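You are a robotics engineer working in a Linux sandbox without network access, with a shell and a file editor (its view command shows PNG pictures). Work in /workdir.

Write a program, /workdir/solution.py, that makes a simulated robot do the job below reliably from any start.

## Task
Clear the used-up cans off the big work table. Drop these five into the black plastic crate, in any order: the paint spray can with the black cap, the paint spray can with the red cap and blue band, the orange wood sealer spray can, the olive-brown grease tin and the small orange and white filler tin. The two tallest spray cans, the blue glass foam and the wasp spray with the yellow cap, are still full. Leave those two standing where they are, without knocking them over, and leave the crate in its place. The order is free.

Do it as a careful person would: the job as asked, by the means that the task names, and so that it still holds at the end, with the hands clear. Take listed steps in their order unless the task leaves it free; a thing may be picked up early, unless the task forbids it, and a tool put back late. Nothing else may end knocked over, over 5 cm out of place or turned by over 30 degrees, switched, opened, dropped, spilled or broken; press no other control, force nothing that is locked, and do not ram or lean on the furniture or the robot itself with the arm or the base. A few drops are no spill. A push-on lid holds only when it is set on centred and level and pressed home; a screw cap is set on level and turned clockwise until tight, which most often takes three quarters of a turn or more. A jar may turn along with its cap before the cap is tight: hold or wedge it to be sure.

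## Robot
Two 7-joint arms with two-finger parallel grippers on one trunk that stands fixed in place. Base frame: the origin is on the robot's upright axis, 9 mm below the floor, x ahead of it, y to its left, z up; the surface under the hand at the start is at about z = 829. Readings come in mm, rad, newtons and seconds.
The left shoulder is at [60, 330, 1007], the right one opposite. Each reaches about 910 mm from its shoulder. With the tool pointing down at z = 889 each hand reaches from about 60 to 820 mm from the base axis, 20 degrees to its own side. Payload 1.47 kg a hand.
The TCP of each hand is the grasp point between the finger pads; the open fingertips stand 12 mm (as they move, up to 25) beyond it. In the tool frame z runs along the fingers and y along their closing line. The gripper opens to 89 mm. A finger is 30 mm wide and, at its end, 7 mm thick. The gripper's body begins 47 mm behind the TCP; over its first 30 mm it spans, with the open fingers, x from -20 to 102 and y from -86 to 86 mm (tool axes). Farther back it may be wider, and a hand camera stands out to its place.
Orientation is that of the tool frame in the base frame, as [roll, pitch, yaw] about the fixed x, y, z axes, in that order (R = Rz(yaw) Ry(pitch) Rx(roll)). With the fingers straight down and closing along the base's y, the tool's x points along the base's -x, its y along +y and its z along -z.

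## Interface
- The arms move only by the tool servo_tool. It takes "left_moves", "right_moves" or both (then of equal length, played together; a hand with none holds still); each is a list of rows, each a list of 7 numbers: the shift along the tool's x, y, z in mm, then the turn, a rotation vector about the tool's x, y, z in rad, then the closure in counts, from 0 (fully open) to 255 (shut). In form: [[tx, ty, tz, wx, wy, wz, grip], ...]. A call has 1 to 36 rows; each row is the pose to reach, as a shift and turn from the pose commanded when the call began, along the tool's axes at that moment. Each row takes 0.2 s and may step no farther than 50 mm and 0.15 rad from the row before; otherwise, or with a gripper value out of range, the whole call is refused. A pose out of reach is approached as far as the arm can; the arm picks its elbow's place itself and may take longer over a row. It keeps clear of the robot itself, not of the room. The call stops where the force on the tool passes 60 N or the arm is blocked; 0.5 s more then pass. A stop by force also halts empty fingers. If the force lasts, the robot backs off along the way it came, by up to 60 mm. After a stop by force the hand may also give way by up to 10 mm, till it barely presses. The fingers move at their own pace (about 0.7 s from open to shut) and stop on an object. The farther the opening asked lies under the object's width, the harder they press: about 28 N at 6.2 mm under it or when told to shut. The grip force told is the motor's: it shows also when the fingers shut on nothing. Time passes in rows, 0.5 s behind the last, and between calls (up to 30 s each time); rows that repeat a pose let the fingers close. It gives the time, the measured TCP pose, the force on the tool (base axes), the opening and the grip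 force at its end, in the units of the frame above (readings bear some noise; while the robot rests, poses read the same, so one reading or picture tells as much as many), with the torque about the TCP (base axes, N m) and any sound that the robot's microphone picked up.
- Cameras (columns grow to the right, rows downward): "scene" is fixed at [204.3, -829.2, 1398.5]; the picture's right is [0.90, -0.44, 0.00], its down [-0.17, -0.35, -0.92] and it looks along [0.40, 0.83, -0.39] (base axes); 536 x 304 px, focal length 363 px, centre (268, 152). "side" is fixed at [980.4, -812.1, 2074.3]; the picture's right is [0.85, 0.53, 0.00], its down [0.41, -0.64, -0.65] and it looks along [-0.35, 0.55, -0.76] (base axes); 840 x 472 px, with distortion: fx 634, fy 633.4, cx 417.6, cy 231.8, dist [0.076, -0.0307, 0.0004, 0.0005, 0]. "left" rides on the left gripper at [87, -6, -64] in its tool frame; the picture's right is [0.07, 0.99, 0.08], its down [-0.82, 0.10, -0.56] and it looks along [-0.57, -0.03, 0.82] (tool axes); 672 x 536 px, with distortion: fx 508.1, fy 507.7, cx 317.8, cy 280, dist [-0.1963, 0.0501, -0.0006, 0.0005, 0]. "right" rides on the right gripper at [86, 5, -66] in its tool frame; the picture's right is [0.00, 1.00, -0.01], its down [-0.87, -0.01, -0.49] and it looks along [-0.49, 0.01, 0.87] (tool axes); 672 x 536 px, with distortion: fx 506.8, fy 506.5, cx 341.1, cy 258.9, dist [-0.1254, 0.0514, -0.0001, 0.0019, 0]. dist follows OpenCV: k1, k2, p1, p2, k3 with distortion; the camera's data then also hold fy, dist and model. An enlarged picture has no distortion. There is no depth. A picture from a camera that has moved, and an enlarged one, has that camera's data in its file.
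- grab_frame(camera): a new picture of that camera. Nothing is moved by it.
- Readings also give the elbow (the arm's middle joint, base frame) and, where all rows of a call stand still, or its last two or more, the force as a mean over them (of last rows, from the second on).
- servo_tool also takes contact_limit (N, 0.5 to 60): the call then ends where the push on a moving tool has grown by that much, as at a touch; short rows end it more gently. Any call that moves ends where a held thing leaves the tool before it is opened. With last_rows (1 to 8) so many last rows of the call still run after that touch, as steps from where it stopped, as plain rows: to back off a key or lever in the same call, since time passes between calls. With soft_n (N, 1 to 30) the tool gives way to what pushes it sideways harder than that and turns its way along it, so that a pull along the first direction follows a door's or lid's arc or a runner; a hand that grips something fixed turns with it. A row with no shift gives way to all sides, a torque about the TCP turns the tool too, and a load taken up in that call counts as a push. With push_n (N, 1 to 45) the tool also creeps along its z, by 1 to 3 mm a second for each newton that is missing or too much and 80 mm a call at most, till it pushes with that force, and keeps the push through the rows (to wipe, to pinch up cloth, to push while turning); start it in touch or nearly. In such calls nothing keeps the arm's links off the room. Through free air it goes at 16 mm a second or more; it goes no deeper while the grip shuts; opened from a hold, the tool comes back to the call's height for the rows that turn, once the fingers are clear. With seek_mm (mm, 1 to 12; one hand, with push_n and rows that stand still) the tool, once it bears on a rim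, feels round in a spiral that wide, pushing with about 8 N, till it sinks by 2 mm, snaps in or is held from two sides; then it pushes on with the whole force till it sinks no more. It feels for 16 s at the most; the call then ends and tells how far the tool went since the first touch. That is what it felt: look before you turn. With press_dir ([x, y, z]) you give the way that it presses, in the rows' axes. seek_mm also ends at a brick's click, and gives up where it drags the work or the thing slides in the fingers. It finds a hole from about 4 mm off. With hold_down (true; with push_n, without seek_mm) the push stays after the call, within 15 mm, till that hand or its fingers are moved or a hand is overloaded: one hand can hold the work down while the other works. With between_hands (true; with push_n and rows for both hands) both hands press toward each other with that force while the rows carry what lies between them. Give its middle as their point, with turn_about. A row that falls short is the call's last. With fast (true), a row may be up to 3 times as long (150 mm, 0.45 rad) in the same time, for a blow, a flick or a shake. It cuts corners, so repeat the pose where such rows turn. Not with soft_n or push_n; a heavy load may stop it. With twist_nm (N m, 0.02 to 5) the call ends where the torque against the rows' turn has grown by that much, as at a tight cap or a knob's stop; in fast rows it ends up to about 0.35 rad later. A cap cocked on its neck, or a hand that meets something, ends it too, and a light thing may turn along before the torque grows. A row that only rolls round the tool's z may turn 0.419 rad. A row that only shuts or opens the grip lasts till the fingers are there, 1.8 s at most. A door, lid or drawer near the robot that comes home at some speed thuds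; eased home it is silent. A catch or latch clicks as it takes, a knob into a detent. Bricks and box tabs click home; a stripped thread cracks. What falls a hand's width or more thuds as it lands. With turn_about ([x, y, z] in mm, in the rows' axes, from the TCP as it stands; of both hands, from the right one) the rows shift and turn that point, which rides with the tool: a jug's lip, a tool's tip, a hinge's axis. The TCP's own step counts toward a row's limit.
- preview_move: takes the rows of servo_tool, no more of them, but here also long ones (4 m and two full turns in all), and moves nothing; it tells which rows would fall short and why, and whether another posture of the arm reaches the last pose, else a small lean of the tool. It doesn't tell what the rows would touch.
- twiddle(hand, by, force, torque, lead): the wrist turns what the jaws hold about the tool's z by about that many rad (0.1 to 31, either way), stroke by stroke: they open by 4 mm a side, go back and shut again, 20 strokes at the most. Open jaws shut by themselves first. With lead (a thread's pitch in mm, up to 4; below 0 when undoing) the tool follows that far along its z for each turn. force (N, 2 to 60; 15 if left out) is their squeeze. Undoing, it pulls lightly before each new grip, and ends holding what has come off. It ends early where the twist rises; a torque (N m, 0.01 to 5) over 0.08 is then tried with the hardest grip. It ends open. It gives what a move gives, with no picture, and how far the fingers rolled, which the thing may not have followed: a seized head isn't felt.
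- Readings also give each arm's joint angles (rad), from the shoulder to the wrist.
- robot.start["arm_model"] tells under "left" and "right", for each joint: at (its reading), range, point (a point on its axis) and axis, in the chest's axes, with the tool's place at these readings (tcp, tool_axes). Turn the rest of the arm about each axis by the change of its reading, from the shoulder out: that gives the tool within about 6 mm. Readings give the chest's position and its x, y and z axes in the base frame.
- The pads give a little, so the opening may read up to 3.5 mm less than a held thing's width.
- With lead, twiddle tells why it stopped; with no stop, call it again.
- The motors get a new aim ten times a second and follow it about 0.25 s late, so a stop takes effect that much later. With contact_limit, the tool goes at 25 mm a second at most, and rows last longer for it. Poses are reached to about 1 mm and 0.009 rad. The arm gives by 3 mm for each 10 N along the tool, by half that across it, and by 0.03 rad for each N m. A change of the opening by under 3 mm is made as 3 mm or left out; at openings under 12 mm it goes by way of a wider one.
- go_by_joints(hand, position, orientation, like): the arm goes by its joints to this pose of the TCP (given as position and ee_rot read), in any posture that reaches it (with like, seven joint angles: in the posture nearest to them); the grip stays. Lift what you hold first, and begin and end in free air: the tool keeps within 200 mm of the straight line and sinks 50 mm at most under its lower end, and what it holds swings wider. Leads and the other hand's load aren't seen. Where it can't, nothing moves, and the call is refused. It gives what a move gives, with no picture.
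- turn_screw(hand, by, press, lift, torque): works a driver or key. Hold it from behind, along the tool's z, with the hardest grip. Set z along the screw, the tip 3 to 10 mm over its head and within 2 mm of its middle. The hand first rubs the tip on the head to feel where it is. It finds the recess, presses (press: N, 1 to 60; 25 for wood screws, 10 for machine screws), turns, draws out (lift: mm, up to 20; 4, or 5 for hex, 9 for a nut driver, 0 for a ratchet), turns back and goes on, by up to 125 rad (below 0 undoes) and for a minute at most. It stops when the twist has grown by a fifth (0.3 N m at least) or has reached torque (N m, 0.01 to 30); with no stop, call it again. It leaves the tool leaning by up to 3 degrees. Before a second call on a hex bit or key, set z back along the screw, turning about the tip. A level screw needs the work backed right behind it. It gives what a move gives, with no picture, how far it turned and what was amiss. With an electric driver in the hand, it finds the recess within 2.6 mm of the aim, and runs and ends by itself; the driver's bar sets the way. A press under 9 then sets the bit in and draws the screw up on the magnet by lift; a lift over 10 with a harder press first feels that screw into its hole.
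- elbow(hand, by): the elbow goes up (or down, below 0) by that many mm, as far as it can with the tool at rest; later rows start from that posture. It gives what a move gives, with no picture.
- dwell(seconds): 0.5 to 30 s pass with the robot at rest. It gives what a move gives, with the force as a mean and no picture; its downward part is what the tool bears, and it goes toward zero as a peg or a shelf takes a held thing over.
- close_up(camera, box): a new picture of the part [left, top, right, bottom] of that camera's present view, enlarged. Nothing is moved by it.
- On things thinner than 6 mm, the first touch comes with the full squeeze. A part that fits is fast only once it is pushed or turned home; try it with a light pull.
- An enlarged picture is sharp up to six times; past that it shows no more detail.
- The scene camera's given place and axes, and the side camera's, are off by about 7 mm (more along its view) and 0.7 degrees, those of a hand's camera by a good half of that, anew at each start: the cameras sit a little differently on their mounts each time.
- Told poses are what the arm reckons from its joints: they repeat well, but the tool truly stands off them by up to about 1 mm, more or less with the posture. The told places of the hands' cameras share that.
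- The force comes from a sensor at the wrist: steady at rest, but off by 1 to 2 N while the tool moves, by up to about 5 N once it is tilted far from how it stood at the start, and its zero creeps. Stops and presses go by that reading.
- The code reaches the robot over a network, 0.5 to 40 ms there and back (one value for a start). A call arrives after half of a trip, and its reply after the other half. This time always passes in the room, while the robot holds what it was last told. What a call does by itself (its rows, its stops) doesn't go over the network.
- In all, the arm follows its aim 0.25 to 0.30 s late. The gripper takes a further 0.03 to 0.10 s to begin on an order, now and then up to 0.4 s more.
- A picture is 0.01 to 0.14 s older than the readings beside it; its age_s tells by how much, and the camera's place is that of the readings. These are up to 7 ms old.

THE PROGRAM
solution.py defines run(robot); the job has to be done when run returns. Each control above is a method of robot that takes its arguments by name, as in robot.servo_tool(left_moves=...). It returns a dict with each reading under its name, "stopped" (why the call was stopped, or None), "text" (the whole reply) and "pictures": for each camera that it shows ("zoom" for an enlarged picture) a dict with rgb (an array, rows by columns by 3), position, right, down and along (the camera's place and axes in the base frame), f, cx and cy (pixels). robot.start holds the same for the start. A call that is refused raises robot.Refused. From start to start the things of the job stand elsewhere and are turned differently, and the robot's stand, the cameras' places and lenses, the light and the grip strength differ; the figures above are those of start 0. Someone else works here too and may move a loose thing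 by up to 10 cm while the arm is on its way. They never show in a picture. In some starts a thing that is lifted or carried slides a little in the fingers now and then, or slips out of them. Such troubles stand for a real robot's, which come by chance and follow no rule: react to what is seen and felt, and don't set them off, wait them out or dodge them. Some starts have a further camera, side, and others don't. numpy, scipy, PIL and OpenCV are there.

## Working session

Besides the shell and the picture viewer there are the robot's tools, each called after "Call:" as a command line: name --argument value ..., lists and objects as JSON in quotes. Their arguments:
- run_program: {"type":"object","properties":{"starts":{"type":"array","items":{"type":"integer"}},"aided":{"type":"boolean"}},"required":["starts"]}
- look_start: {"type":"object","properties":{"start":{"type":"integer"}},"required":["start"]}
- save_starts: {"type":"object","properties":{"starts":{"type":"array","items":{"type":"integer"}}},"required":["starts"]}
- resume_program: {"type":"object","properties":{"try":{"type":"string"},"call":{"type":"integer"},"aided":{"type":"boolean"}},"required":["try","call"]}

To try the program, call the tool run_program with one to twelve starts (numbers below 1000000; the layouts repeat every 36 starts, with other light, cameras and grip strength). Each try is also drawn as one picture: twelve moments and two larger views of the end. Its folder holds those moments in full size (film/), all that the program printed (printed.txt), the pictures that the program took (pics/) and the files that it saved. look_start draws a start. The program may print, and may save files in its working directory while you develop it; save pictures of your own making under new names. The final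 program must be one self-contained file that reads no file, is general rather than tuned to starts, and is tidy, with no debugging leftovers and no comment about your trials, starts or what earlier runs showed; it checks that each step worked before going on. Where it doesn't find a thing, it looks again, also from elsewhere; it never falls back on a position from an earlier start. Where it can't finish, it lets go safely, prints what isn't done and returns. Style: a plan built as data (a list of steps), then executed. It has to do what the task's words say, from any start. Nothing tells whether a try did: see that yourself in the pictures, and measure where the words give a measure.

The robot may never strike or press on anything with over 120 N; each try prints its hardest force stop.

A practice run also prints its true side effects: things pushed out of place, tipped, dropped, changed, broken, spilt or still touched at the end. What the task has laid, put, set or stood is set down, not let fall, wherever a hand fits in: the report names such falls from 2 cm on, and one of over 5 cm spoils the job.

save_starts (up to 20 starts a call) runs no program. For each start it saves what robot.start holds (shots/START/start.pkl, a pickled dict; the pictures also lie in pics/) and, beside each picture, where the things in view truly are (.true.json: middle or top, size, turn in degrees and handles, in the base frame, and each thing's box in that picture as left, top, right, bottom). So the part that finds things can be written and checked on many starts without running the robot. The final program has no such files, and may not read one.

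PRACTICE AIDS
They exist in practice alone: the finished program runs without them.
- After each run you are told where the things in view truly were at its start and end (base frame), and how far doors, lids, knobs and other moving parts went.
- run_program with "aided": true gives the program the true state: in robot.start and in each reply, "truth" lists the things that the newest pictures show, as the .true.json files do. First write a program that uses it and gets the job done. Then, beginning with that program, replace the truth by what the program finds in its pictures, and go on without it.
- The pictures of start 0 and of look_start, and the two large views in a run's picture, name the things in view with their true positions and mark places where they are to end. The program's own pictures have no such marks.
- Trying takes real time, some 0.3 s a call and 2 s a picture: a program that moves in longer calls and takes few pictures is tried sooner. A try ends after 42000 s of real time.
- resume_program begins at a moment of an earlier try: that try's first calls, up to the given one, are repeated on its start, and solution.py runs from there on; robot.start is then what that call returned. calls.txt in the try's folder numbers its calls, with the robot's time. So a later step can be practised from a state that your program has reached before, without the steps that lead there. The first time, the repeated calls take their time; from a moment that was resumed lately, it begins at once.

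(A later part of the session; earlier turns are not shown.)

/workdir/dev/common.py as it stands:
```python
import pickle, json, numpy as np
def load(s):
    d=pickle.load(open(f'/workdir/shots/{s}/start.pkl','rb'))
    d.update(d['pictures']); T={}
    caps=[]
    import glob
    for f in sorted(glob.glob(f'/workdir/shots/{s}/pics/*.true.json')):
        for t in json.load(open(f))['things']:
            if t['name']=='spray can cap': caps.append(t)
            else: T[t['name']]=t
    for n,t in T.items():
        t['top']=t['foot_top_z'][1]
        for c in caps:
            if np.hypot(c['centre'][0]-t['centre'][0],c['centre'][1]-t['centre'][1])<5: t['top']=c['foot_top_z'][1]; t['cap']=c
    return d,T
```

View /workdir/dev/m_side.png

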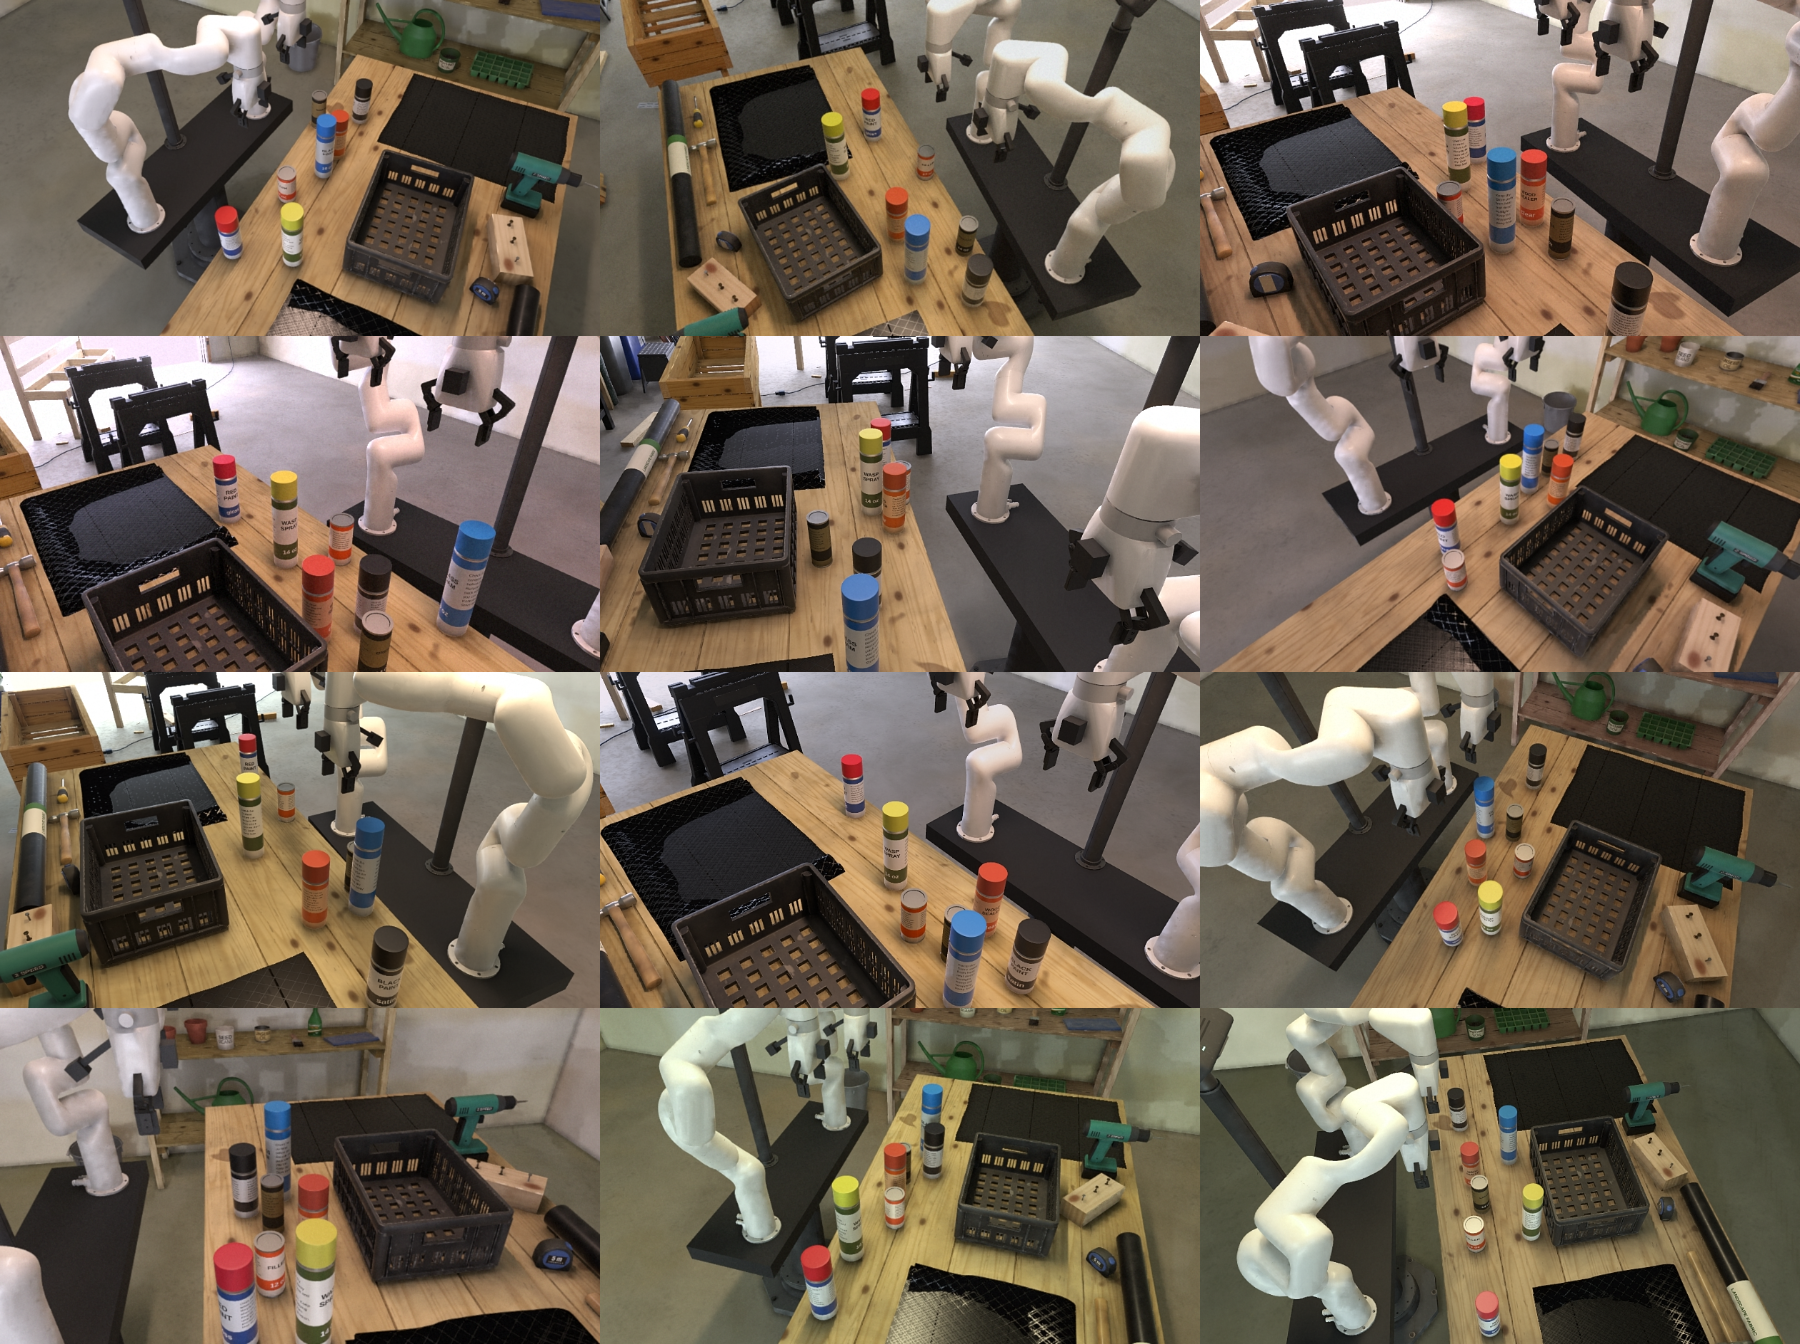

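View /workdir/dev/m_scene.png

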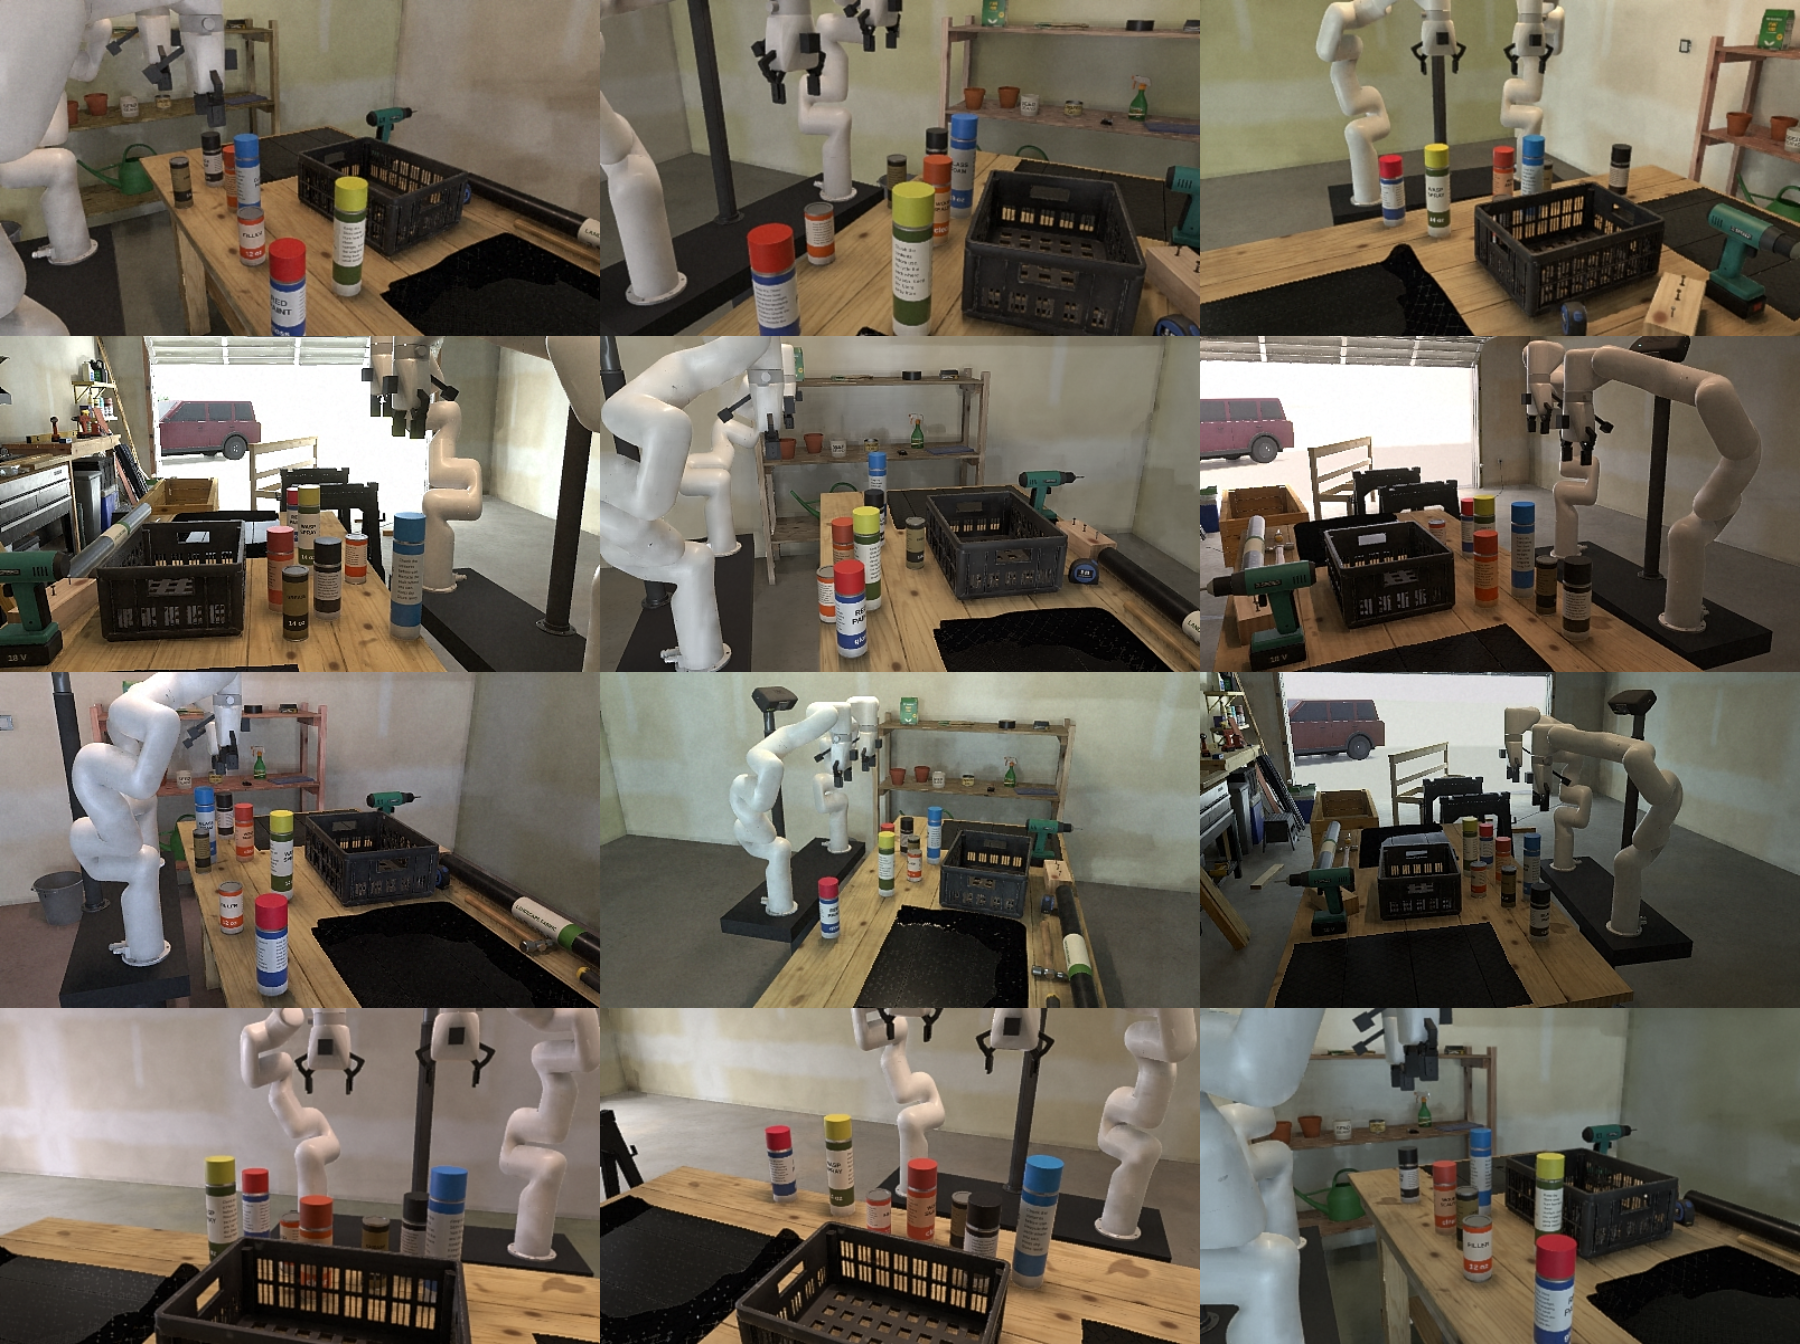

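View /workdir/dev/m_left.png

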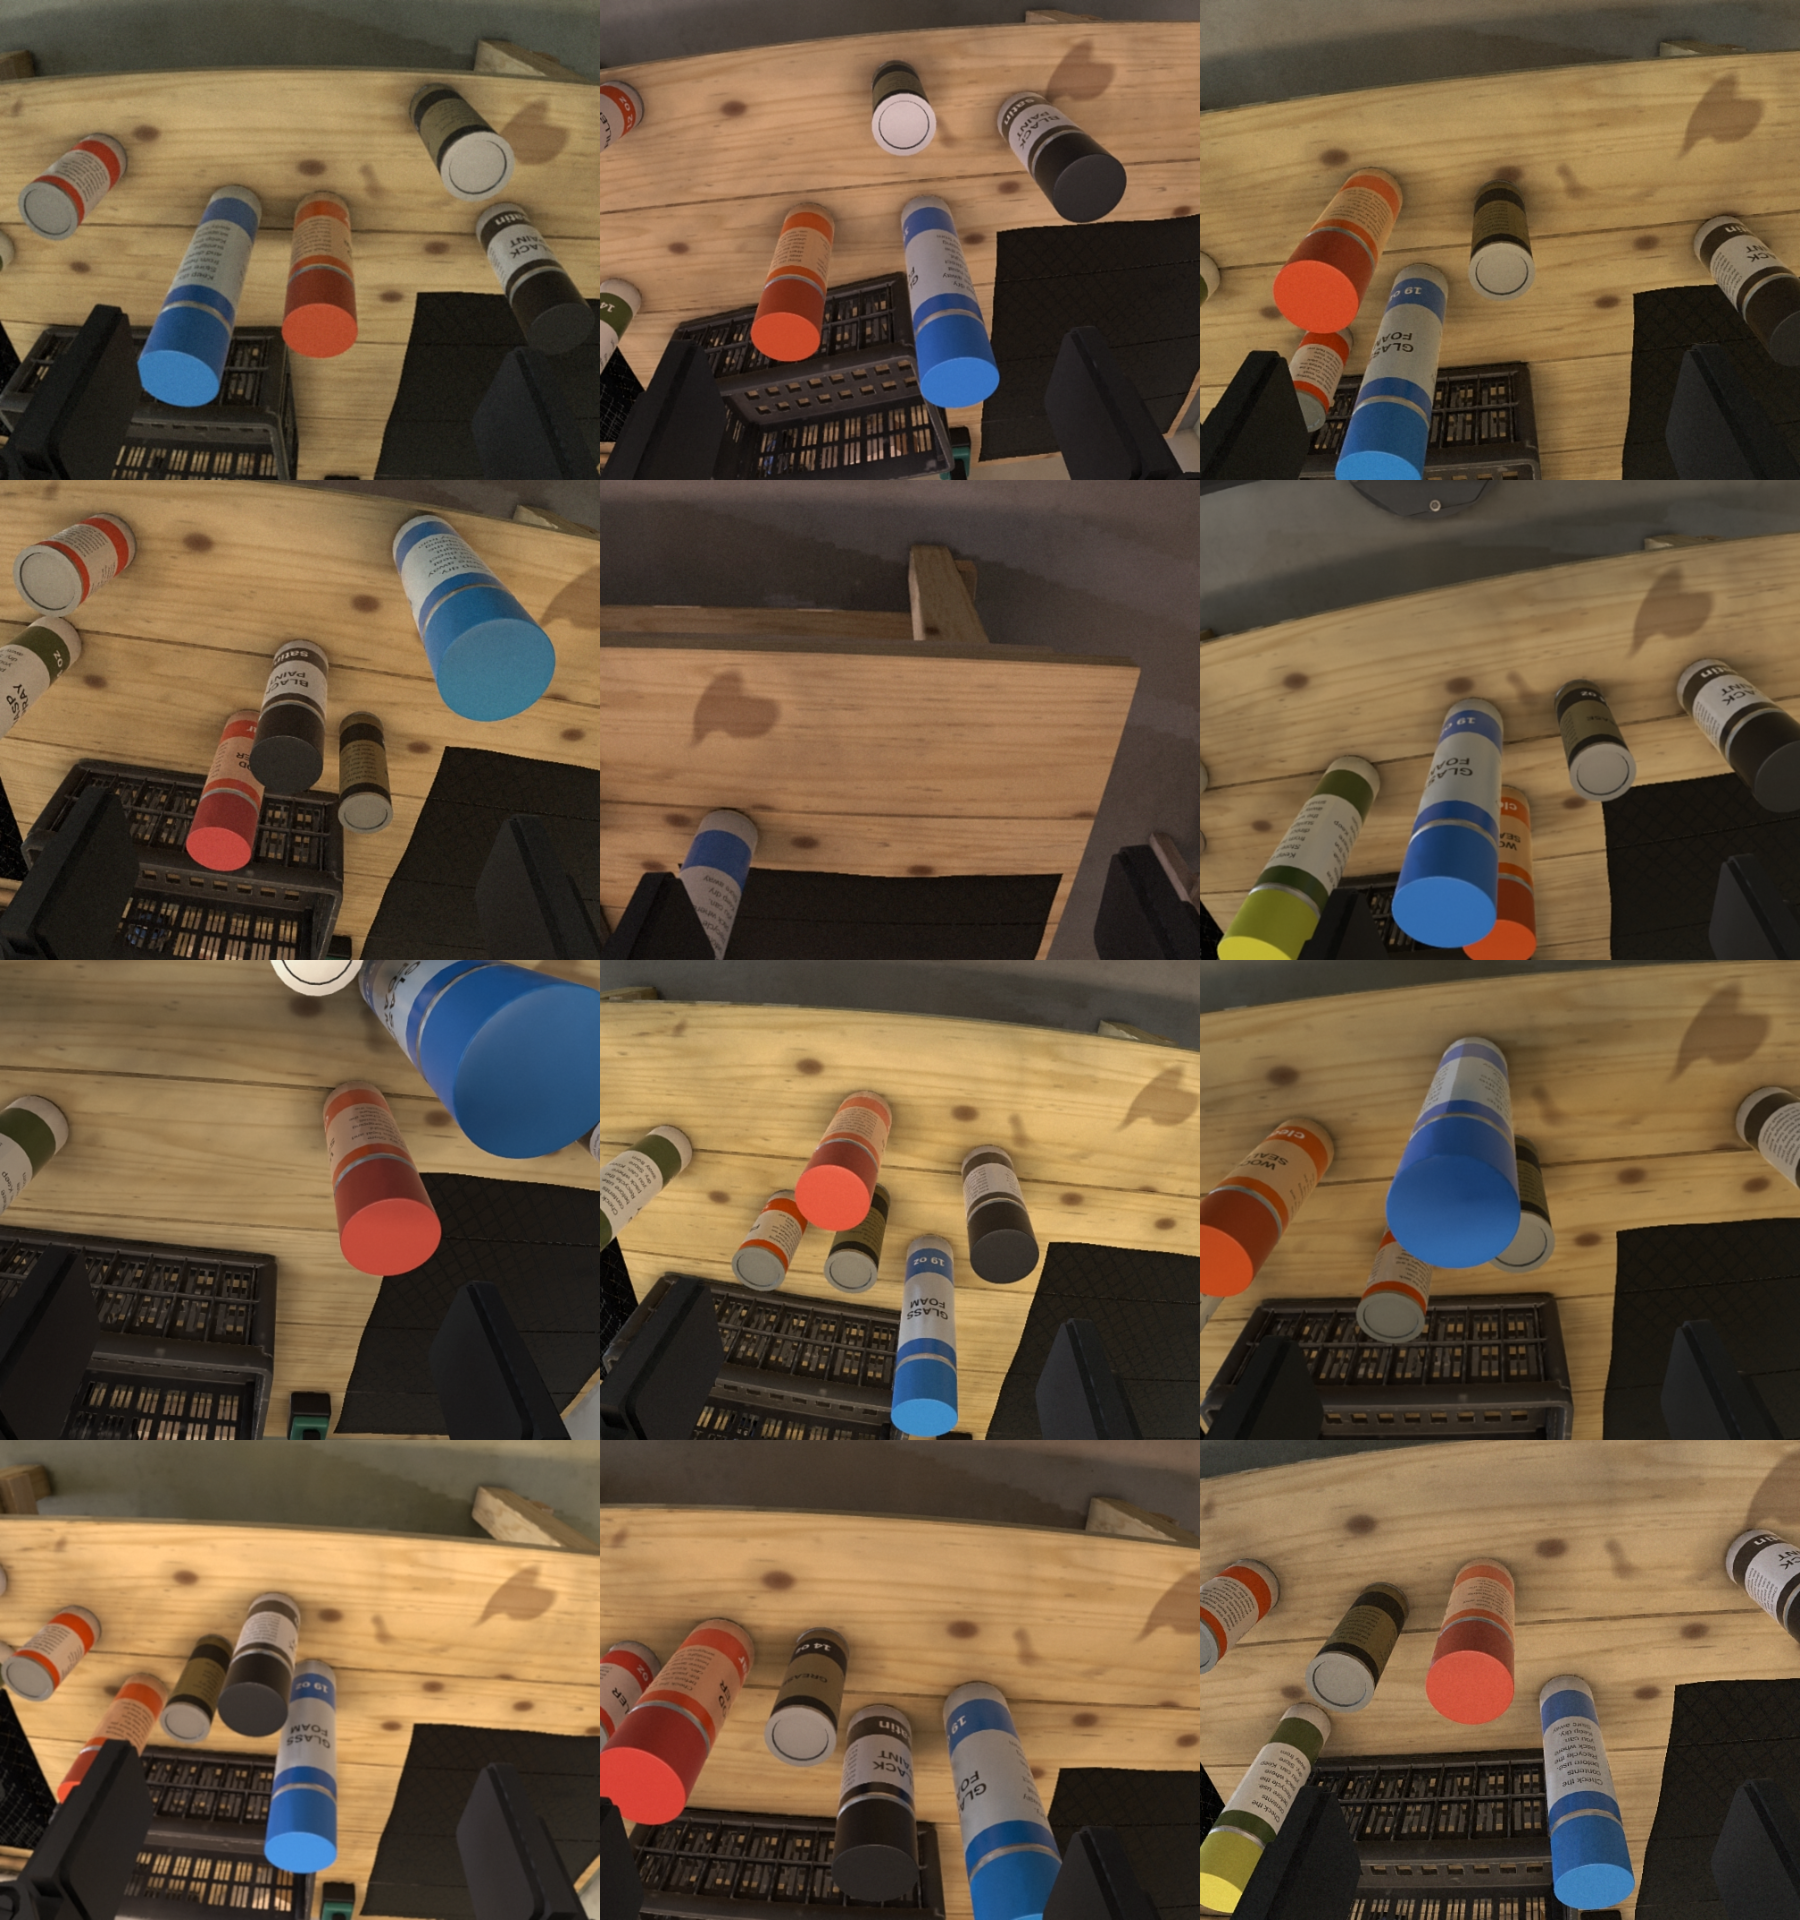

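```bash
ls /workdir /workdir/dev
```

```text
/workdir:
dev
pics
shots
start0

/workdir/dev:
a.py
common.py
m.py
m_left.png
m_right.png
m_scene.png
m_side.png
```

```bash
cd /workdir/dev; cat > base.py <<'E'
import numpy as np, pickle, time
from scipy.spatial.transform import Rotation as Rot

def tool_axes(az, tilt, roll=0.0):
    ca, sa, ct, st = np.cos(az), np.sin(az), np.cos(tilt), np.sin(tilt)
    R = np.array([[ct*ca, sa, st*ca],[ct*sa, -ca, st*sa],[st, 0, -ct]])
    return R @ Rot.from_rotvec([0,0,roll]).as_matrix()

class Kin:
    def __init__(s, start, hand):
        m = start['arm_model'][hand]
        C = np.array(start['chest axes']).T; c = np.array(start['chest position'])
        s.at = np.array(m['at']); s.rng = np.array(m['range'])
        s.pt = np.array(m['point']) @ C.T + c
        s.ax = np.array(m['axis']) @ C.T; s.ax /= np.linalg.norm(s.ax,axis=1)[:,None]
        s.tcp = C @ np.array(m['tcp']) + c; s.R = C @ np.array(m['tool_axes']).T
    def fk(s, q):
        R = np.eye(3); t = np.zeros(3); P=[]; A=[]
        Rs = Rot.from_rotvec(s.ax*(q-s.at)[:,None]).as_matrix()
        for i in range(7):
            P.append(R@s.pt[i]+t); A.append(R@s.ax[i])
            t = t + R@(s.pt[i]-Rs[i]@s.pt[i]); R = R@Rs[i]
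        return R@s.tcp+t, R@s.R, np.array(P), np.array(A)
    def ik(s, p, R, q, planar=False):
        q = np.array(q,float)
        for it in range(200):
            t,Rq,P,A = s.fk(q)
            e = np.r_[(p-t)/300, Rot.from_matrix(R@Rq.T).as_rotvec()]
            J = np.vstack([np.cross(A,t-P).T/300, A.T])
            if planar:
                e=np.r_[e,-q[2]]; J=np.vstack([J,np.eye(7)[2]])
            if np.abs(e).max()<1e-4: break
            d = J.T@np.linalg.solve(J@J.T+1e-3*np.eye(len(e)), e)
            q = np.clip(q+d*min(1,.3/np.abs(d).max()), s.rng[:,0], s.rng[:,1])
        return q, np.abs(e).max()

class Bot:
    def __init__(s, robot):
        s.r = robot; s.last = robot.start
        s.kin = {h:Kin(robot.start,h) for h in ('left','right')} if 'arm_model' in robot.start else None
        s.grip = {'left':0,'right':0}; s.log=[]
    def pose(s,h):
        return np.array(s.last[h+'_position']), Rot.from_euler('xyz',s.last[h+'_ee_rot']).as_matrix()
    def q(s,h): return np.array(s.last[h+'_joint angles'])
    def rows(s,h,way,step=40,turn=.12):
        p0,R0 = s.pose(h); p,R=p0,R0; rows=[]
        for p1,R1 in way:
            p1=np.array(p1,float)
            w = Rot.from_matrix(R.T@R1).as_rotvec()
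            n = int(max(1,np.ceil(np.linalg.norm(p1-p)/step),np.ceil(np.linalg.norm(w)/turn)))
            for k in range(1,n+1):
                rows.append((p+(p1-p)*k/n, R@Rot.from_rotvec(w*k/n).as_matrix()))
            p,R=p1,R1
        return rows
    def rel(s,h,poses):
        p0,R0=s.pose(h)
        return [[*map(float,R0.T@(p-p0)),*map(float,Rot.from_matrix(R0.T@R).as_rotvec()),s.grip[h]] for p,R in poses]
    def move(s,h,way,step=40,turn=.12,**kw):
        poses=s.rows(h,way,step,turn)
        for i in range(0,len(poses),20):
            s.last=s.r.servo_tool(**{h+'_moves':s.rel(h,poses[i:i+20])},**kw)
            if s.last['stopped']: break
        s.say(h,way[-1][0]); return s.last
    def say(s,h,p):
        L=s.last
        print(h,'t',L['time_s'],'aim',np.round(p),'err',np.round(s.pose(h)[0]-p,1),'q',L[h+'_joint angles'],'F',L[h+'_ft_force'],'gap',L[h+'_finger_gap'],L[h+'_finger_force'],L['stopped'],list(L['pictures']))
    def setgrip(s,h,g):
        s.grip[h]=g; s.last=s.r.servo_tool(**{h+'_moves':[[0]*6+[g]]}); s.say(h,s.pose(h)[0]); return s.last
    def joints(s,h,p,R,like=None):
        kw={} if like is None else {'like':[float(v) for v in like]}
        s.last=s.r.go_by_joints(hand=h,position=[float(v) for v in p],orientation=[float(v) for v in Rot.from_matrix(R).as_euler('xyz')],**kw)
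        s.say(h,p); return s.last
E
cat > k.py <<'E'
from common import *
from base import *
np.set_printoptions(precision=2,suppress=True,linewidth=150)
for s in range(26):
    d,T=load(s); print(s,d['left_joint angles'],d['right_joint angles'])
d,T=load(0)
for h in('left','right'):
    k=Kin(d,h); print(k.fk(np.zeros(7)))
for s in range(8):
    d,T=load(s)
    for h in ('left','right'):
        R=Rot.from_euler('xyz',d[h+'_ee_rot']).as_matrix(); c=d[h]
        print(s,h,R.T@(c['position']-d[h+'_position']),R.T@c['along'],R.T@c['right'],c['f'],c.get('dist'))
E
python3 k.py
```

```text
0 [1.714, -0.654, -0.661, 1.639, -0.426, 2.011, -2.171] [0.578, -0.134, 0.068, 1.487, 0.009, 1.787, -2.499]
1 [1.051, -0.326, -0.391, 1.407, -0.136, 2.035, -2.524] [1.107, -0.318, -0.407, 1.634, -0.127, 1.801, -2.45]
2 [0.663, -0.335, -0.124, 1.553, -0.044, 1.922, -2.609] [0.709, -0.3, 0.028, 1.503, 0.009, 1.937, -2.403]
3 [0.876, -0.009, 0.026, 1.223, 0.0, 1.925, -2.239] [1.143, -0.63, -0.37, 1.538, -0.264, 2.185, -2.456]
4 [1.698, -1.253, -0.531, 1.752, -0.815, 2.417, -2.295] [1.136, -0.77, -0.354, 1.751, -0.283, 2.11, -2.414]
5 [1.121, -0.489, -0.412, 1.716, -0.199, 1.873, -2.45] [0.808, -0.337, -0.068, 1.443, -0.028, 2.033, -2.409]
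6 [0.709, -0.208, 0.129, 1.66, 0.026, 1.688, -2.304] [1.257, -0.593, -0.459, 1.681, -0.276, 1.99, -2.389]
7 [0.693, -0.162, 0.091, 1.326, 0.016, 1.977, -2.353] [1.377, -0.588, -0.492, 1.529, -0.312, 2.121, -2.354]
8 [0.927, -0.461, -0.297, 1.815, -0.134, 1.77, -2.51] [0.702, -0.141, -0.073, 1.393, -0.012, 1.888, -2.517]
9 [0.716, -0.192, 0.075, 1.422, 0.016, 1.911, -2.346] [1.26, -0.614, -0.464, 1.733, -0.283, 1.957, -2.377]
10 [0.845, -0.016, 0.054, 1.236, 0.0, 1.922, -2.241] [1.157, -0.525, -0.401, 1.4, -0.246, 2.217, -2.485]
11 [0.719, -0.178, -0.084, 1.511, -0.016, 1.81, -2.508] [1.185, -0.379, -0.463, 1.492, -0.18, 1.984, -2.463]
12 [0.73, -0.255, 0.028, 1.449, 0.007, 1.95, -2.382] [1.155, -0.623, -0.424, 1.861, -0.255, 1.852, -2.41]
13 [0.686, -0.131, 0.091, 1.232, 0.014, 2.04, -2.358] [1.243, -0.646, -0.449, 1.745, -0.284, 1.976, -2.379]
14 [0.538, -0.138, 0.101, 1.51, 0.014, 1.77, -2.498] [1.386, -0.682, -0.449, 1.562, -0.342, 2.183, -2.314]
15 [0.878, -0.223, -0.218, 1.583, -0.049, 1.777, -2.489] [0.876, -0.326, -0.12, 1.363, -0.045, 2.103, -2.403]
16 [0.667, -0.304, 0.051, 1.477, 0.016, 1.967, -2.423] [1.229, -0.311, -0.503, 1.417, -0.162, 1.993, -2.463]
17 [0.326, 0.463, 0.382, 0.78, -0.178, 1.922, -2.531] [1.131, -0.607, -0.377, 1.55, -0.255, 2.152, -2.466]
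18 [0.695, -0.166, -0.051, 1.52, -0.009, 1.787, -2.499] [0.824, -0.304, -0.084, 1.354, -0.03, 2.089, -2.41]
19 [0.646, -0.175, 0.014, 1.649, 0.002, 1.669, -2.482] [1.189, -0.346, -0.464, 1.541, -0.161, 1.909, -2.45]
20 [0.607, -0.264, -0.024, 1.614, -0.007, 1.791, -2.56] [1.059, -0.759, -0.501, 1.831, -0.365, 1.977, -2.615]
21 [0.773, -0.197, -0.026, 1.229, -0.005, 2.108, -2.398] [1.269, -0.374, -0.515, 1.499, -0.195, 1.963, -2.431]
22 [0.709, -0.22, 0.08, 1.497, 0.021, 1.866, -2.347] [0.813, -0.342, -0.07, 1.473, -0.026, 2.011, -2.405]
23 [0.859, -0.286, -0.243, 1.513, -0.072, 1.908, -2.539] [1.342, -0.447, -0.532, 1.48, -0.25, 2.037, -2.403]
24 [0.859, -0.194, -0.229, 1.41, -0.047, 1.922, -2.524] [-1.04, -0.696, 0.494, 1.731, 0.344, 2.021, 2.648]
25 [0.775, -0.213, -0.138, 1.555, -0.03, 1.799, -2.508] [1.122, -0.77, -0.52, 1.81, -0.389, 2.002, -2.58]
(array([ -41.05,  330.06, 1889.48]), array([[-1., -0., -0.],
       [ 0., -1., -0.],
       [-0., -0.,  1.]]), array([[  59.93,  330.11, 1007.1 ],
       [  59.93,  330.11, 1007.1 ],
       [  59.92,  330.1 , 1300.08],
       [ 112.42,  330.07, 1300.14],
       [  34.91,  330.08, 1642.66],
       [  34.91,  330.08, 1642.66],
       [ -41.07,  330.01, 1739.68]]), array([[ 0.,  0., -1.],
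       [-0.,  1.,  0.],
       [ 0., -0., -1.],
       [-0.,  1.,  0.],
       [-0.,  0., -1.],
       [-0.,  1.,  0.],
       [ 0.,  0., -1.]]))
(array([ -41.  , -329.93, 1889.37]), array([[-1., -0., -0.],
       [ 0., -1., -0.],
       [-0., -0.,  1.]]), array([[  60.07, -329.89, 1007.1 ],
       [  60.07, -329.89, 1007.1 ],
       [  60.08, -329.89, 1300.06],
       [ 112.63, -329.9 , 1300.11],
       [  35.1 , -329.89, 1642.52],
       [  35.1 , -329.89, 1642.52],
       [ -40.97, -329.92, 1739.57]]), array([[ 0.,  0.,  1.],
       [-0.,  1.,  0.],
       [ 0.,  0.,  1.],
       [-0.,  1.,  0.],
       [ 0.,  0.,  1.],
       [ 0.,  1.,  0.],
       [-0., -0.,  1.]]))
0 left [ 86.1   -5.15 -64.39] [-0.57 -0.03  0.82] [0.07 0.99 0.08] 508.1 [-0.2   0.05 -0.    0.    0.  ]
0 right [ 85.55   5.11 -65.46] [-0.49  0.01  0.87] [ 0.    1.   -0.01] 506.8 [-0.13  0.05 -0.    0.    0.  ]
1 left [ 91.4   -0.08 -62.4 ] [-0.53  0.05  0.84] [ 0.01  1.   -0.05] 492.5 [-0.15  0.03  0.    0.    0.  ]
1 right [ 93.7   2.8 -64.2] [-0.52 -0.05  0.85] [-0.01  1.    0.06] 508.5 [-0.12  0.04  0.    0.    0.  ]
2 left [ 84.33   1.19 -63.93] [-0.44  0.02  0.9 ] [-0.    1.   -0.03] 546.0 [-0.14  0.04 -0.    0.    0.  ]
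2 right [ 85.1  -1.1 -60.7] [-0.46 -0.02  0.89] [0.07 1.   0.06] 488.4 [-0.15  0.04 -0.   -0.    0.  ]
3 left [ 86.67   2.02 -64.97] [-0.58 -0.05  0.81] [0.02 1.   0.07] 530.5 [-0.12  0.03 -0.    0.    0.  ]
3 right [ 86.51   4.3  -66.1 ] [-0.54  0.01  0.84] [0.03 1.   0.  ] 558.4 [-0.19  0.06 -0.    0.    0.  ]
4 left [ 91.17   4.61 -62.29] [-0.49 -0.01  0.87] [-0.07  1.   -0.02] 579.2 [-0.17  0.04 -0.    0.    0.  ]
4 right [ 93.19   4.99 -66.88] [-0.49 -0.02  0.87] [-0.06  1.   -0.01] 587.2 [-0.14  0.03 -0.   -0.    0.  ]
5 left [ 91.9   4.3 -66.2] [-0.45 -0.06  0.89] [-0.11  0.99  0.01] 512.3 [-0.14  0.01 -0.    0.    0.  ]
5 right [ 93.18  -2.46 -62.78] [-0.48 -0.01  0.88] [0.   1.   0.02] 503.7 [-0.18  0.06 -0.   -0.    0.  ]
6 left [ 83.6   -4.89 -63.  ] [-0.56  0.07  0.83] [ 0.12  0.99 -0.  ] 484.8 [-0.12  0.03 -0.    0.    0.  ]
6 right [ 87.8   -5.26 -67.1 ] [-0.44 -0.02  0.9 ] [-0.03  1.    0.01] 519.4 [-0.18  0.05 -0.   -0.    0.  ]
7 left [ 88.7   -0.75 -67.1 ] [-0.5  -0.01  0.87] [0.08 1.   0.06] 512.8 [-0.18  0.05 -0.   -0.    0.  ]
7 right [ 91.     1.48 -63.5 ] [-0.55  0.05  0.83] [-0.04  1.   -0.08] 478.5 [-0.17  0.05  0.    0.    0.  ]
```

```bash
cd /workdir/dev; cat > e1.py <<'E'

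D=np.radians
def run(robot):
    b=Bot(robot)
    print(robot.start['truth'] if 'truth' in robot.start else None)
    SH={'left':np.array([60,330.]),'right':np.array([60,-330.])}
    for h in SH:
        p,R=b.pose(h); b.move(h,[([p[0],p[1],1300],R)])
    print(b.last['text'])
    for h,sg in (('left',1),('right',-1)):
        p=np.array([450,sg*330,1330.]);R=tool_axes(0,D(30))
        q,e=b.kin[h].ik(p,R,[0,-.3,0,1.4,0,1.5,0],True); print(q,e)
        b.joints(h,p,R,q)
    print(b.last['text'])
    robot.grab_frame(camera='left');robot.grab_frame(camera='right')
    # look at the right gripper with the left camera
    b.move('right',[([520,-150,1250],tool_axes(0,0))])
    b.move('left',[([520,170,1230],tool_axes(D(-90),D(115)))])
    robot.grab_frame(camera='left')
    b.move('right',[([520,-150,1250],tool_axes(D(90),0))])
    robot.grab_frame(camera='left')
    b.setgrip('right',70)
    robot.grab_frame(camera='left')
    b.setgrip('right',0)
    b.move('left',[([450,330,1330],tool_axes(0,D(30)))])
    b.move('right',[([450,-330,1330],tool_axes(0,D(30)))])
    h='right'; R=tool_axes(0,D(40)); g=np.array([436,-312,1028-25.])
    pre=g-R[:,2]*90
    print(robot.preview_move(right_moves=b.rel(h,[(pre,R),(g,R),(np.array([1100,0,1000]),R)])))
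    b.move(h,[(pre+[0,0,100],R)]); b.move(h,[(pre,R)])
    robot.grab_frame(camera='right')
    b.move(h,[(g,R)],contact_limit=4)
    robot.grab_frame(camera='right')
    b.setgrip(h,255)
    b.move(h,[(g+[0,0,40],R)])
    print(robot.dwell(seconds=1)['text'])
    robot.grab_frame(camera='right')
    b.move(h,[(g+[0,0,290],R)])
    R2=tool_axes(D(20),D(40))
    b.move(h,[([600,-100,1260],R2)])
    b.move(h,[([800,-70,1190],R2)])
    robot.grab_frame(camera='right')
    b.move(h,[([830,-70,1050],R2)])
    b.move(h,[([830,-70,990],R2)],step=5,contact_limit=4)
    print(b.last['text'])
    b.setgrip(h,0)
    b.move(h,[(b.pose(h)[0]-R2[:,2]*70,R2)])
    b.move(h,[(b.pose(h)[0]+[0,0,100],R2)])
    r=robot.grab_frame(camera='right'); print(r['text'], r.keys())
E
cat base.py e1.py > ../solution.py
```

```text
(no output)
```

Call:
run_program --starts '[0]' --aided true

```text
start 0: the program ran to its end; ended at 57 s after 36 calls; force stops 0; side effects: spray can on the floor; spray can/cap was pushed out of place; spray can/cap came off; picture: runs/003_start0/film.png
truly, at the start (base frame, mm): black paint can middle [500.0, 424.0, 911.0], turned -78.0 degrees; scrap crate middle [863.0, 17.0, 910.0], turned -81.0 degrees; red paint can middle [436.0, -312.0, 920.0], turned -59.0 degrees; wood sealer can middle [512.0, 212.0, 918.0], turned -173.0 degrees; grease tin middle [376.0, 314.0, 904.0], turned 51.0 degrees; filler tin middle [465.0, -47.0, 894.0], turned -12.0 degrees; glass foam can middle [515.0, 111.0, 949.0], turned 56.0 degrees; wasp spray can middle [606.0, -237.0, 947.0], turned 111.0 degrees; spray can cap middle [515.0, 111.0, 1063.0], turned 56.0 degrees; spray can cap middle [512.0, 212.0, 1000.0], turned -173.0 degrees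; spray can cap middle [436.0, -312.0, 1005.0], turned -59.0 degrees; spray can cap middle [606.0, -237.0, 1058.0], turned 111.0 degrees; spray can cap middle [500.0, 424.0, 986.0], turned -78.0 degrees
truly, at the end (base frame, mm): black paint can middle [500.0, 424.0, 911.0], turned -78.0 degrees; scrap crate middle [863.0, 17.0, 910.0], turned -81.0 degrees; red paint can middle [275.0, -311.0, 39.0], turned -87.0 degrees; wood sealer can middle [512.0, 212.0, 918.0], turned -173.0 degrees; grease tin middle [376.0, 314.0, 904.0], turned 51.0 degrees; filler tin middle [465.0, -47.0, 894.0], turned -12.0 degrees; glass foam can middle [515.0, 111.0, 949.0], turned 56.0 degrees; wasp spray can middle [606.0, -237.0, 947.0], turned 111.0 degrees; spray can cap middle [606.0, -237.0, 1058.0], turned 111.0 degrees; spray can cap middle [826.0, -81.0, 863.0], turned -38.0 degrees; spray can cap middle [515.0, 111.0, 1063.0], turned 56.0 degrees; spray can cap middle [512.0, 212.0, 1000.0], turned -173.0 degrees; spray can cap middle [500.0, 424.0, 986.0], turned -78.0 degrees; tape measure middle [1127.0, -46.0, 862.0], turned -13.0 degrees
truly, parts that move: nail slides from 0 (shut) to 22 (open) mm: 0 at the start, 0 to 0 on the way, 0 at the end; right screw slides from 0 (shut) to 22 (open) mm: 0 at the start, 0 to 0 on the way, 0 at the end
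left_elbow: [-20.0, 330.2, 1293.9]
right_position: [435.9, -313.1, 1043.3]
right_ee_rot: [-3.138, -0.697, -0.002]
right_ft_force: [-0.1, 0.6, -0.9]
right_mean force: [-0.06, 0.47, -0.94]
right_moment: [-0.08, 0.3, -0.05]
right_finger_gap: 61.0
right_finger_force: 27.4
right_joint angles: [-0.264, -0.892, 0.325, 2.789, 0.45, 0.546, -0.271]
right_elbow: [-125.9, -262.9, 1230.2]
chest position: [0.1, 0.1, 1007.1]
chest axes: [[1.0, 0.0, -0.0001], [0.0, 1.0, 0.0], [0.0001, 0.0, 1.0]]
right t 43.2 aim [ 436. -312. 1293.] err [ 1.  -0.2  0.7] q [-0.379, -0.726, 0.222, 1.979, 0.271, 1.185, -0.169] F [0.1, 0.7, 3.0] gap 61.0 28.0 None []
right t 45.9 aim [ 600 -100 1260] err [-0.8  0.4 -2.7] q [-0.323, -0.091, 0.696, 1.585, 0.031, 0.93, 0.03] F [-0.1, 0.6, 3.5] gap 61.0 27.4 None []
right t 47.8 aim [ 800  -70 1190] err [-7.5 -0.1  1.5] q [0.206, 0.885, 0.571, 0.415, -0.51, 1.201, 0.087] F [0.7, 0.4, 3.1] gap 61.0 27.5 None []
right t 50.0 aim [ 830  -70 1050] err [0.5 0.7 2.1] q [0.019, 0.874, 0.618, 0.92, -0.607, 0.775, 0.218] F [0.1, 0.2, 3.9] gap 61.0 27.1 None []
right t 53.1 aim [830 -70 990] err [-0.3  0.3 -1. ] q [-0.014, 0.883, 0.576, 1.089, -0.639, 0.599, 0.281] F [-0.2, 0.5, 3.8] gap 61.0 27.3 None []
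time_s: 53.1
left_position: [450.4, 331.0, 1330.3]
left_ee_rot: [3.14, -0.527, -0.004]
left_ft_force: [0.2, 0.5, 0.0]
left_moment: [-0.06, 0.04, -0.05]
left_finger_gap: 88.8
left_finger_force: 0.1
left_joint angles: [-0.005, -0.449, 0.0, 1.595, 0.005, 1.468, -0.009]
left_elbow: [-20.0, 330.2, 1293.9]
right_position: [829.7, -69.7, 989.0]
right_ee_rot: [-3.14, -0.703, 0.347]
right_ft_force: [-0.2, 0.5, 3.8]
right_moment: [-0.2, 0.32, -0.05]
right_finger_gap: 61.0
right_finger_force: 27.3
right_joint angles: [-0.014, 0.883, 0.576, 1.089, -0.639, 0.599, 0.281]
right_elbow: [315.0, -305.1, 1159.0]
right joints allow a turn about the tool's z of: [3.316, -3.491]
chest position: [-0.0, 0.1, 1007.1]
chest axes: [[1.0, 0.0, 0.0], [0.0, 1.0, 0.0], [0.0, 0.0, 1.0]]
right t 54.3 aim [830. -70. 990.] err [0. 0. 0.] q [-0.014, 0.881, 0.576, 1.087, -0.639, 0.602, 0.279] F [-0.3, 0.1, 3.5] gap 88.8 0.0 None []
right t 55.4 aim [ 787.  -85. 1043.] err [ 0.6 -0.7 -0.3] q [-0.126, 0.661, 0.634, 1.318, -0.581, 0.6, 0.29] F [0.1, 0.1, 3.9] gap 88.8 0.0 None []
right t 56.7 aim [ 788.  -86. 1143.] err [ 0.4  0.1 -0.4] q [-0.075, 0.677, 0.702, 1.012, -0.546, 0.892, 0.204] F [-0.3, 0.1, 3.7] gap 88.8 0.1 None []
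taken dict_keys(['stopped', 'text', 'taken', 'truth', 'pictures'])
```

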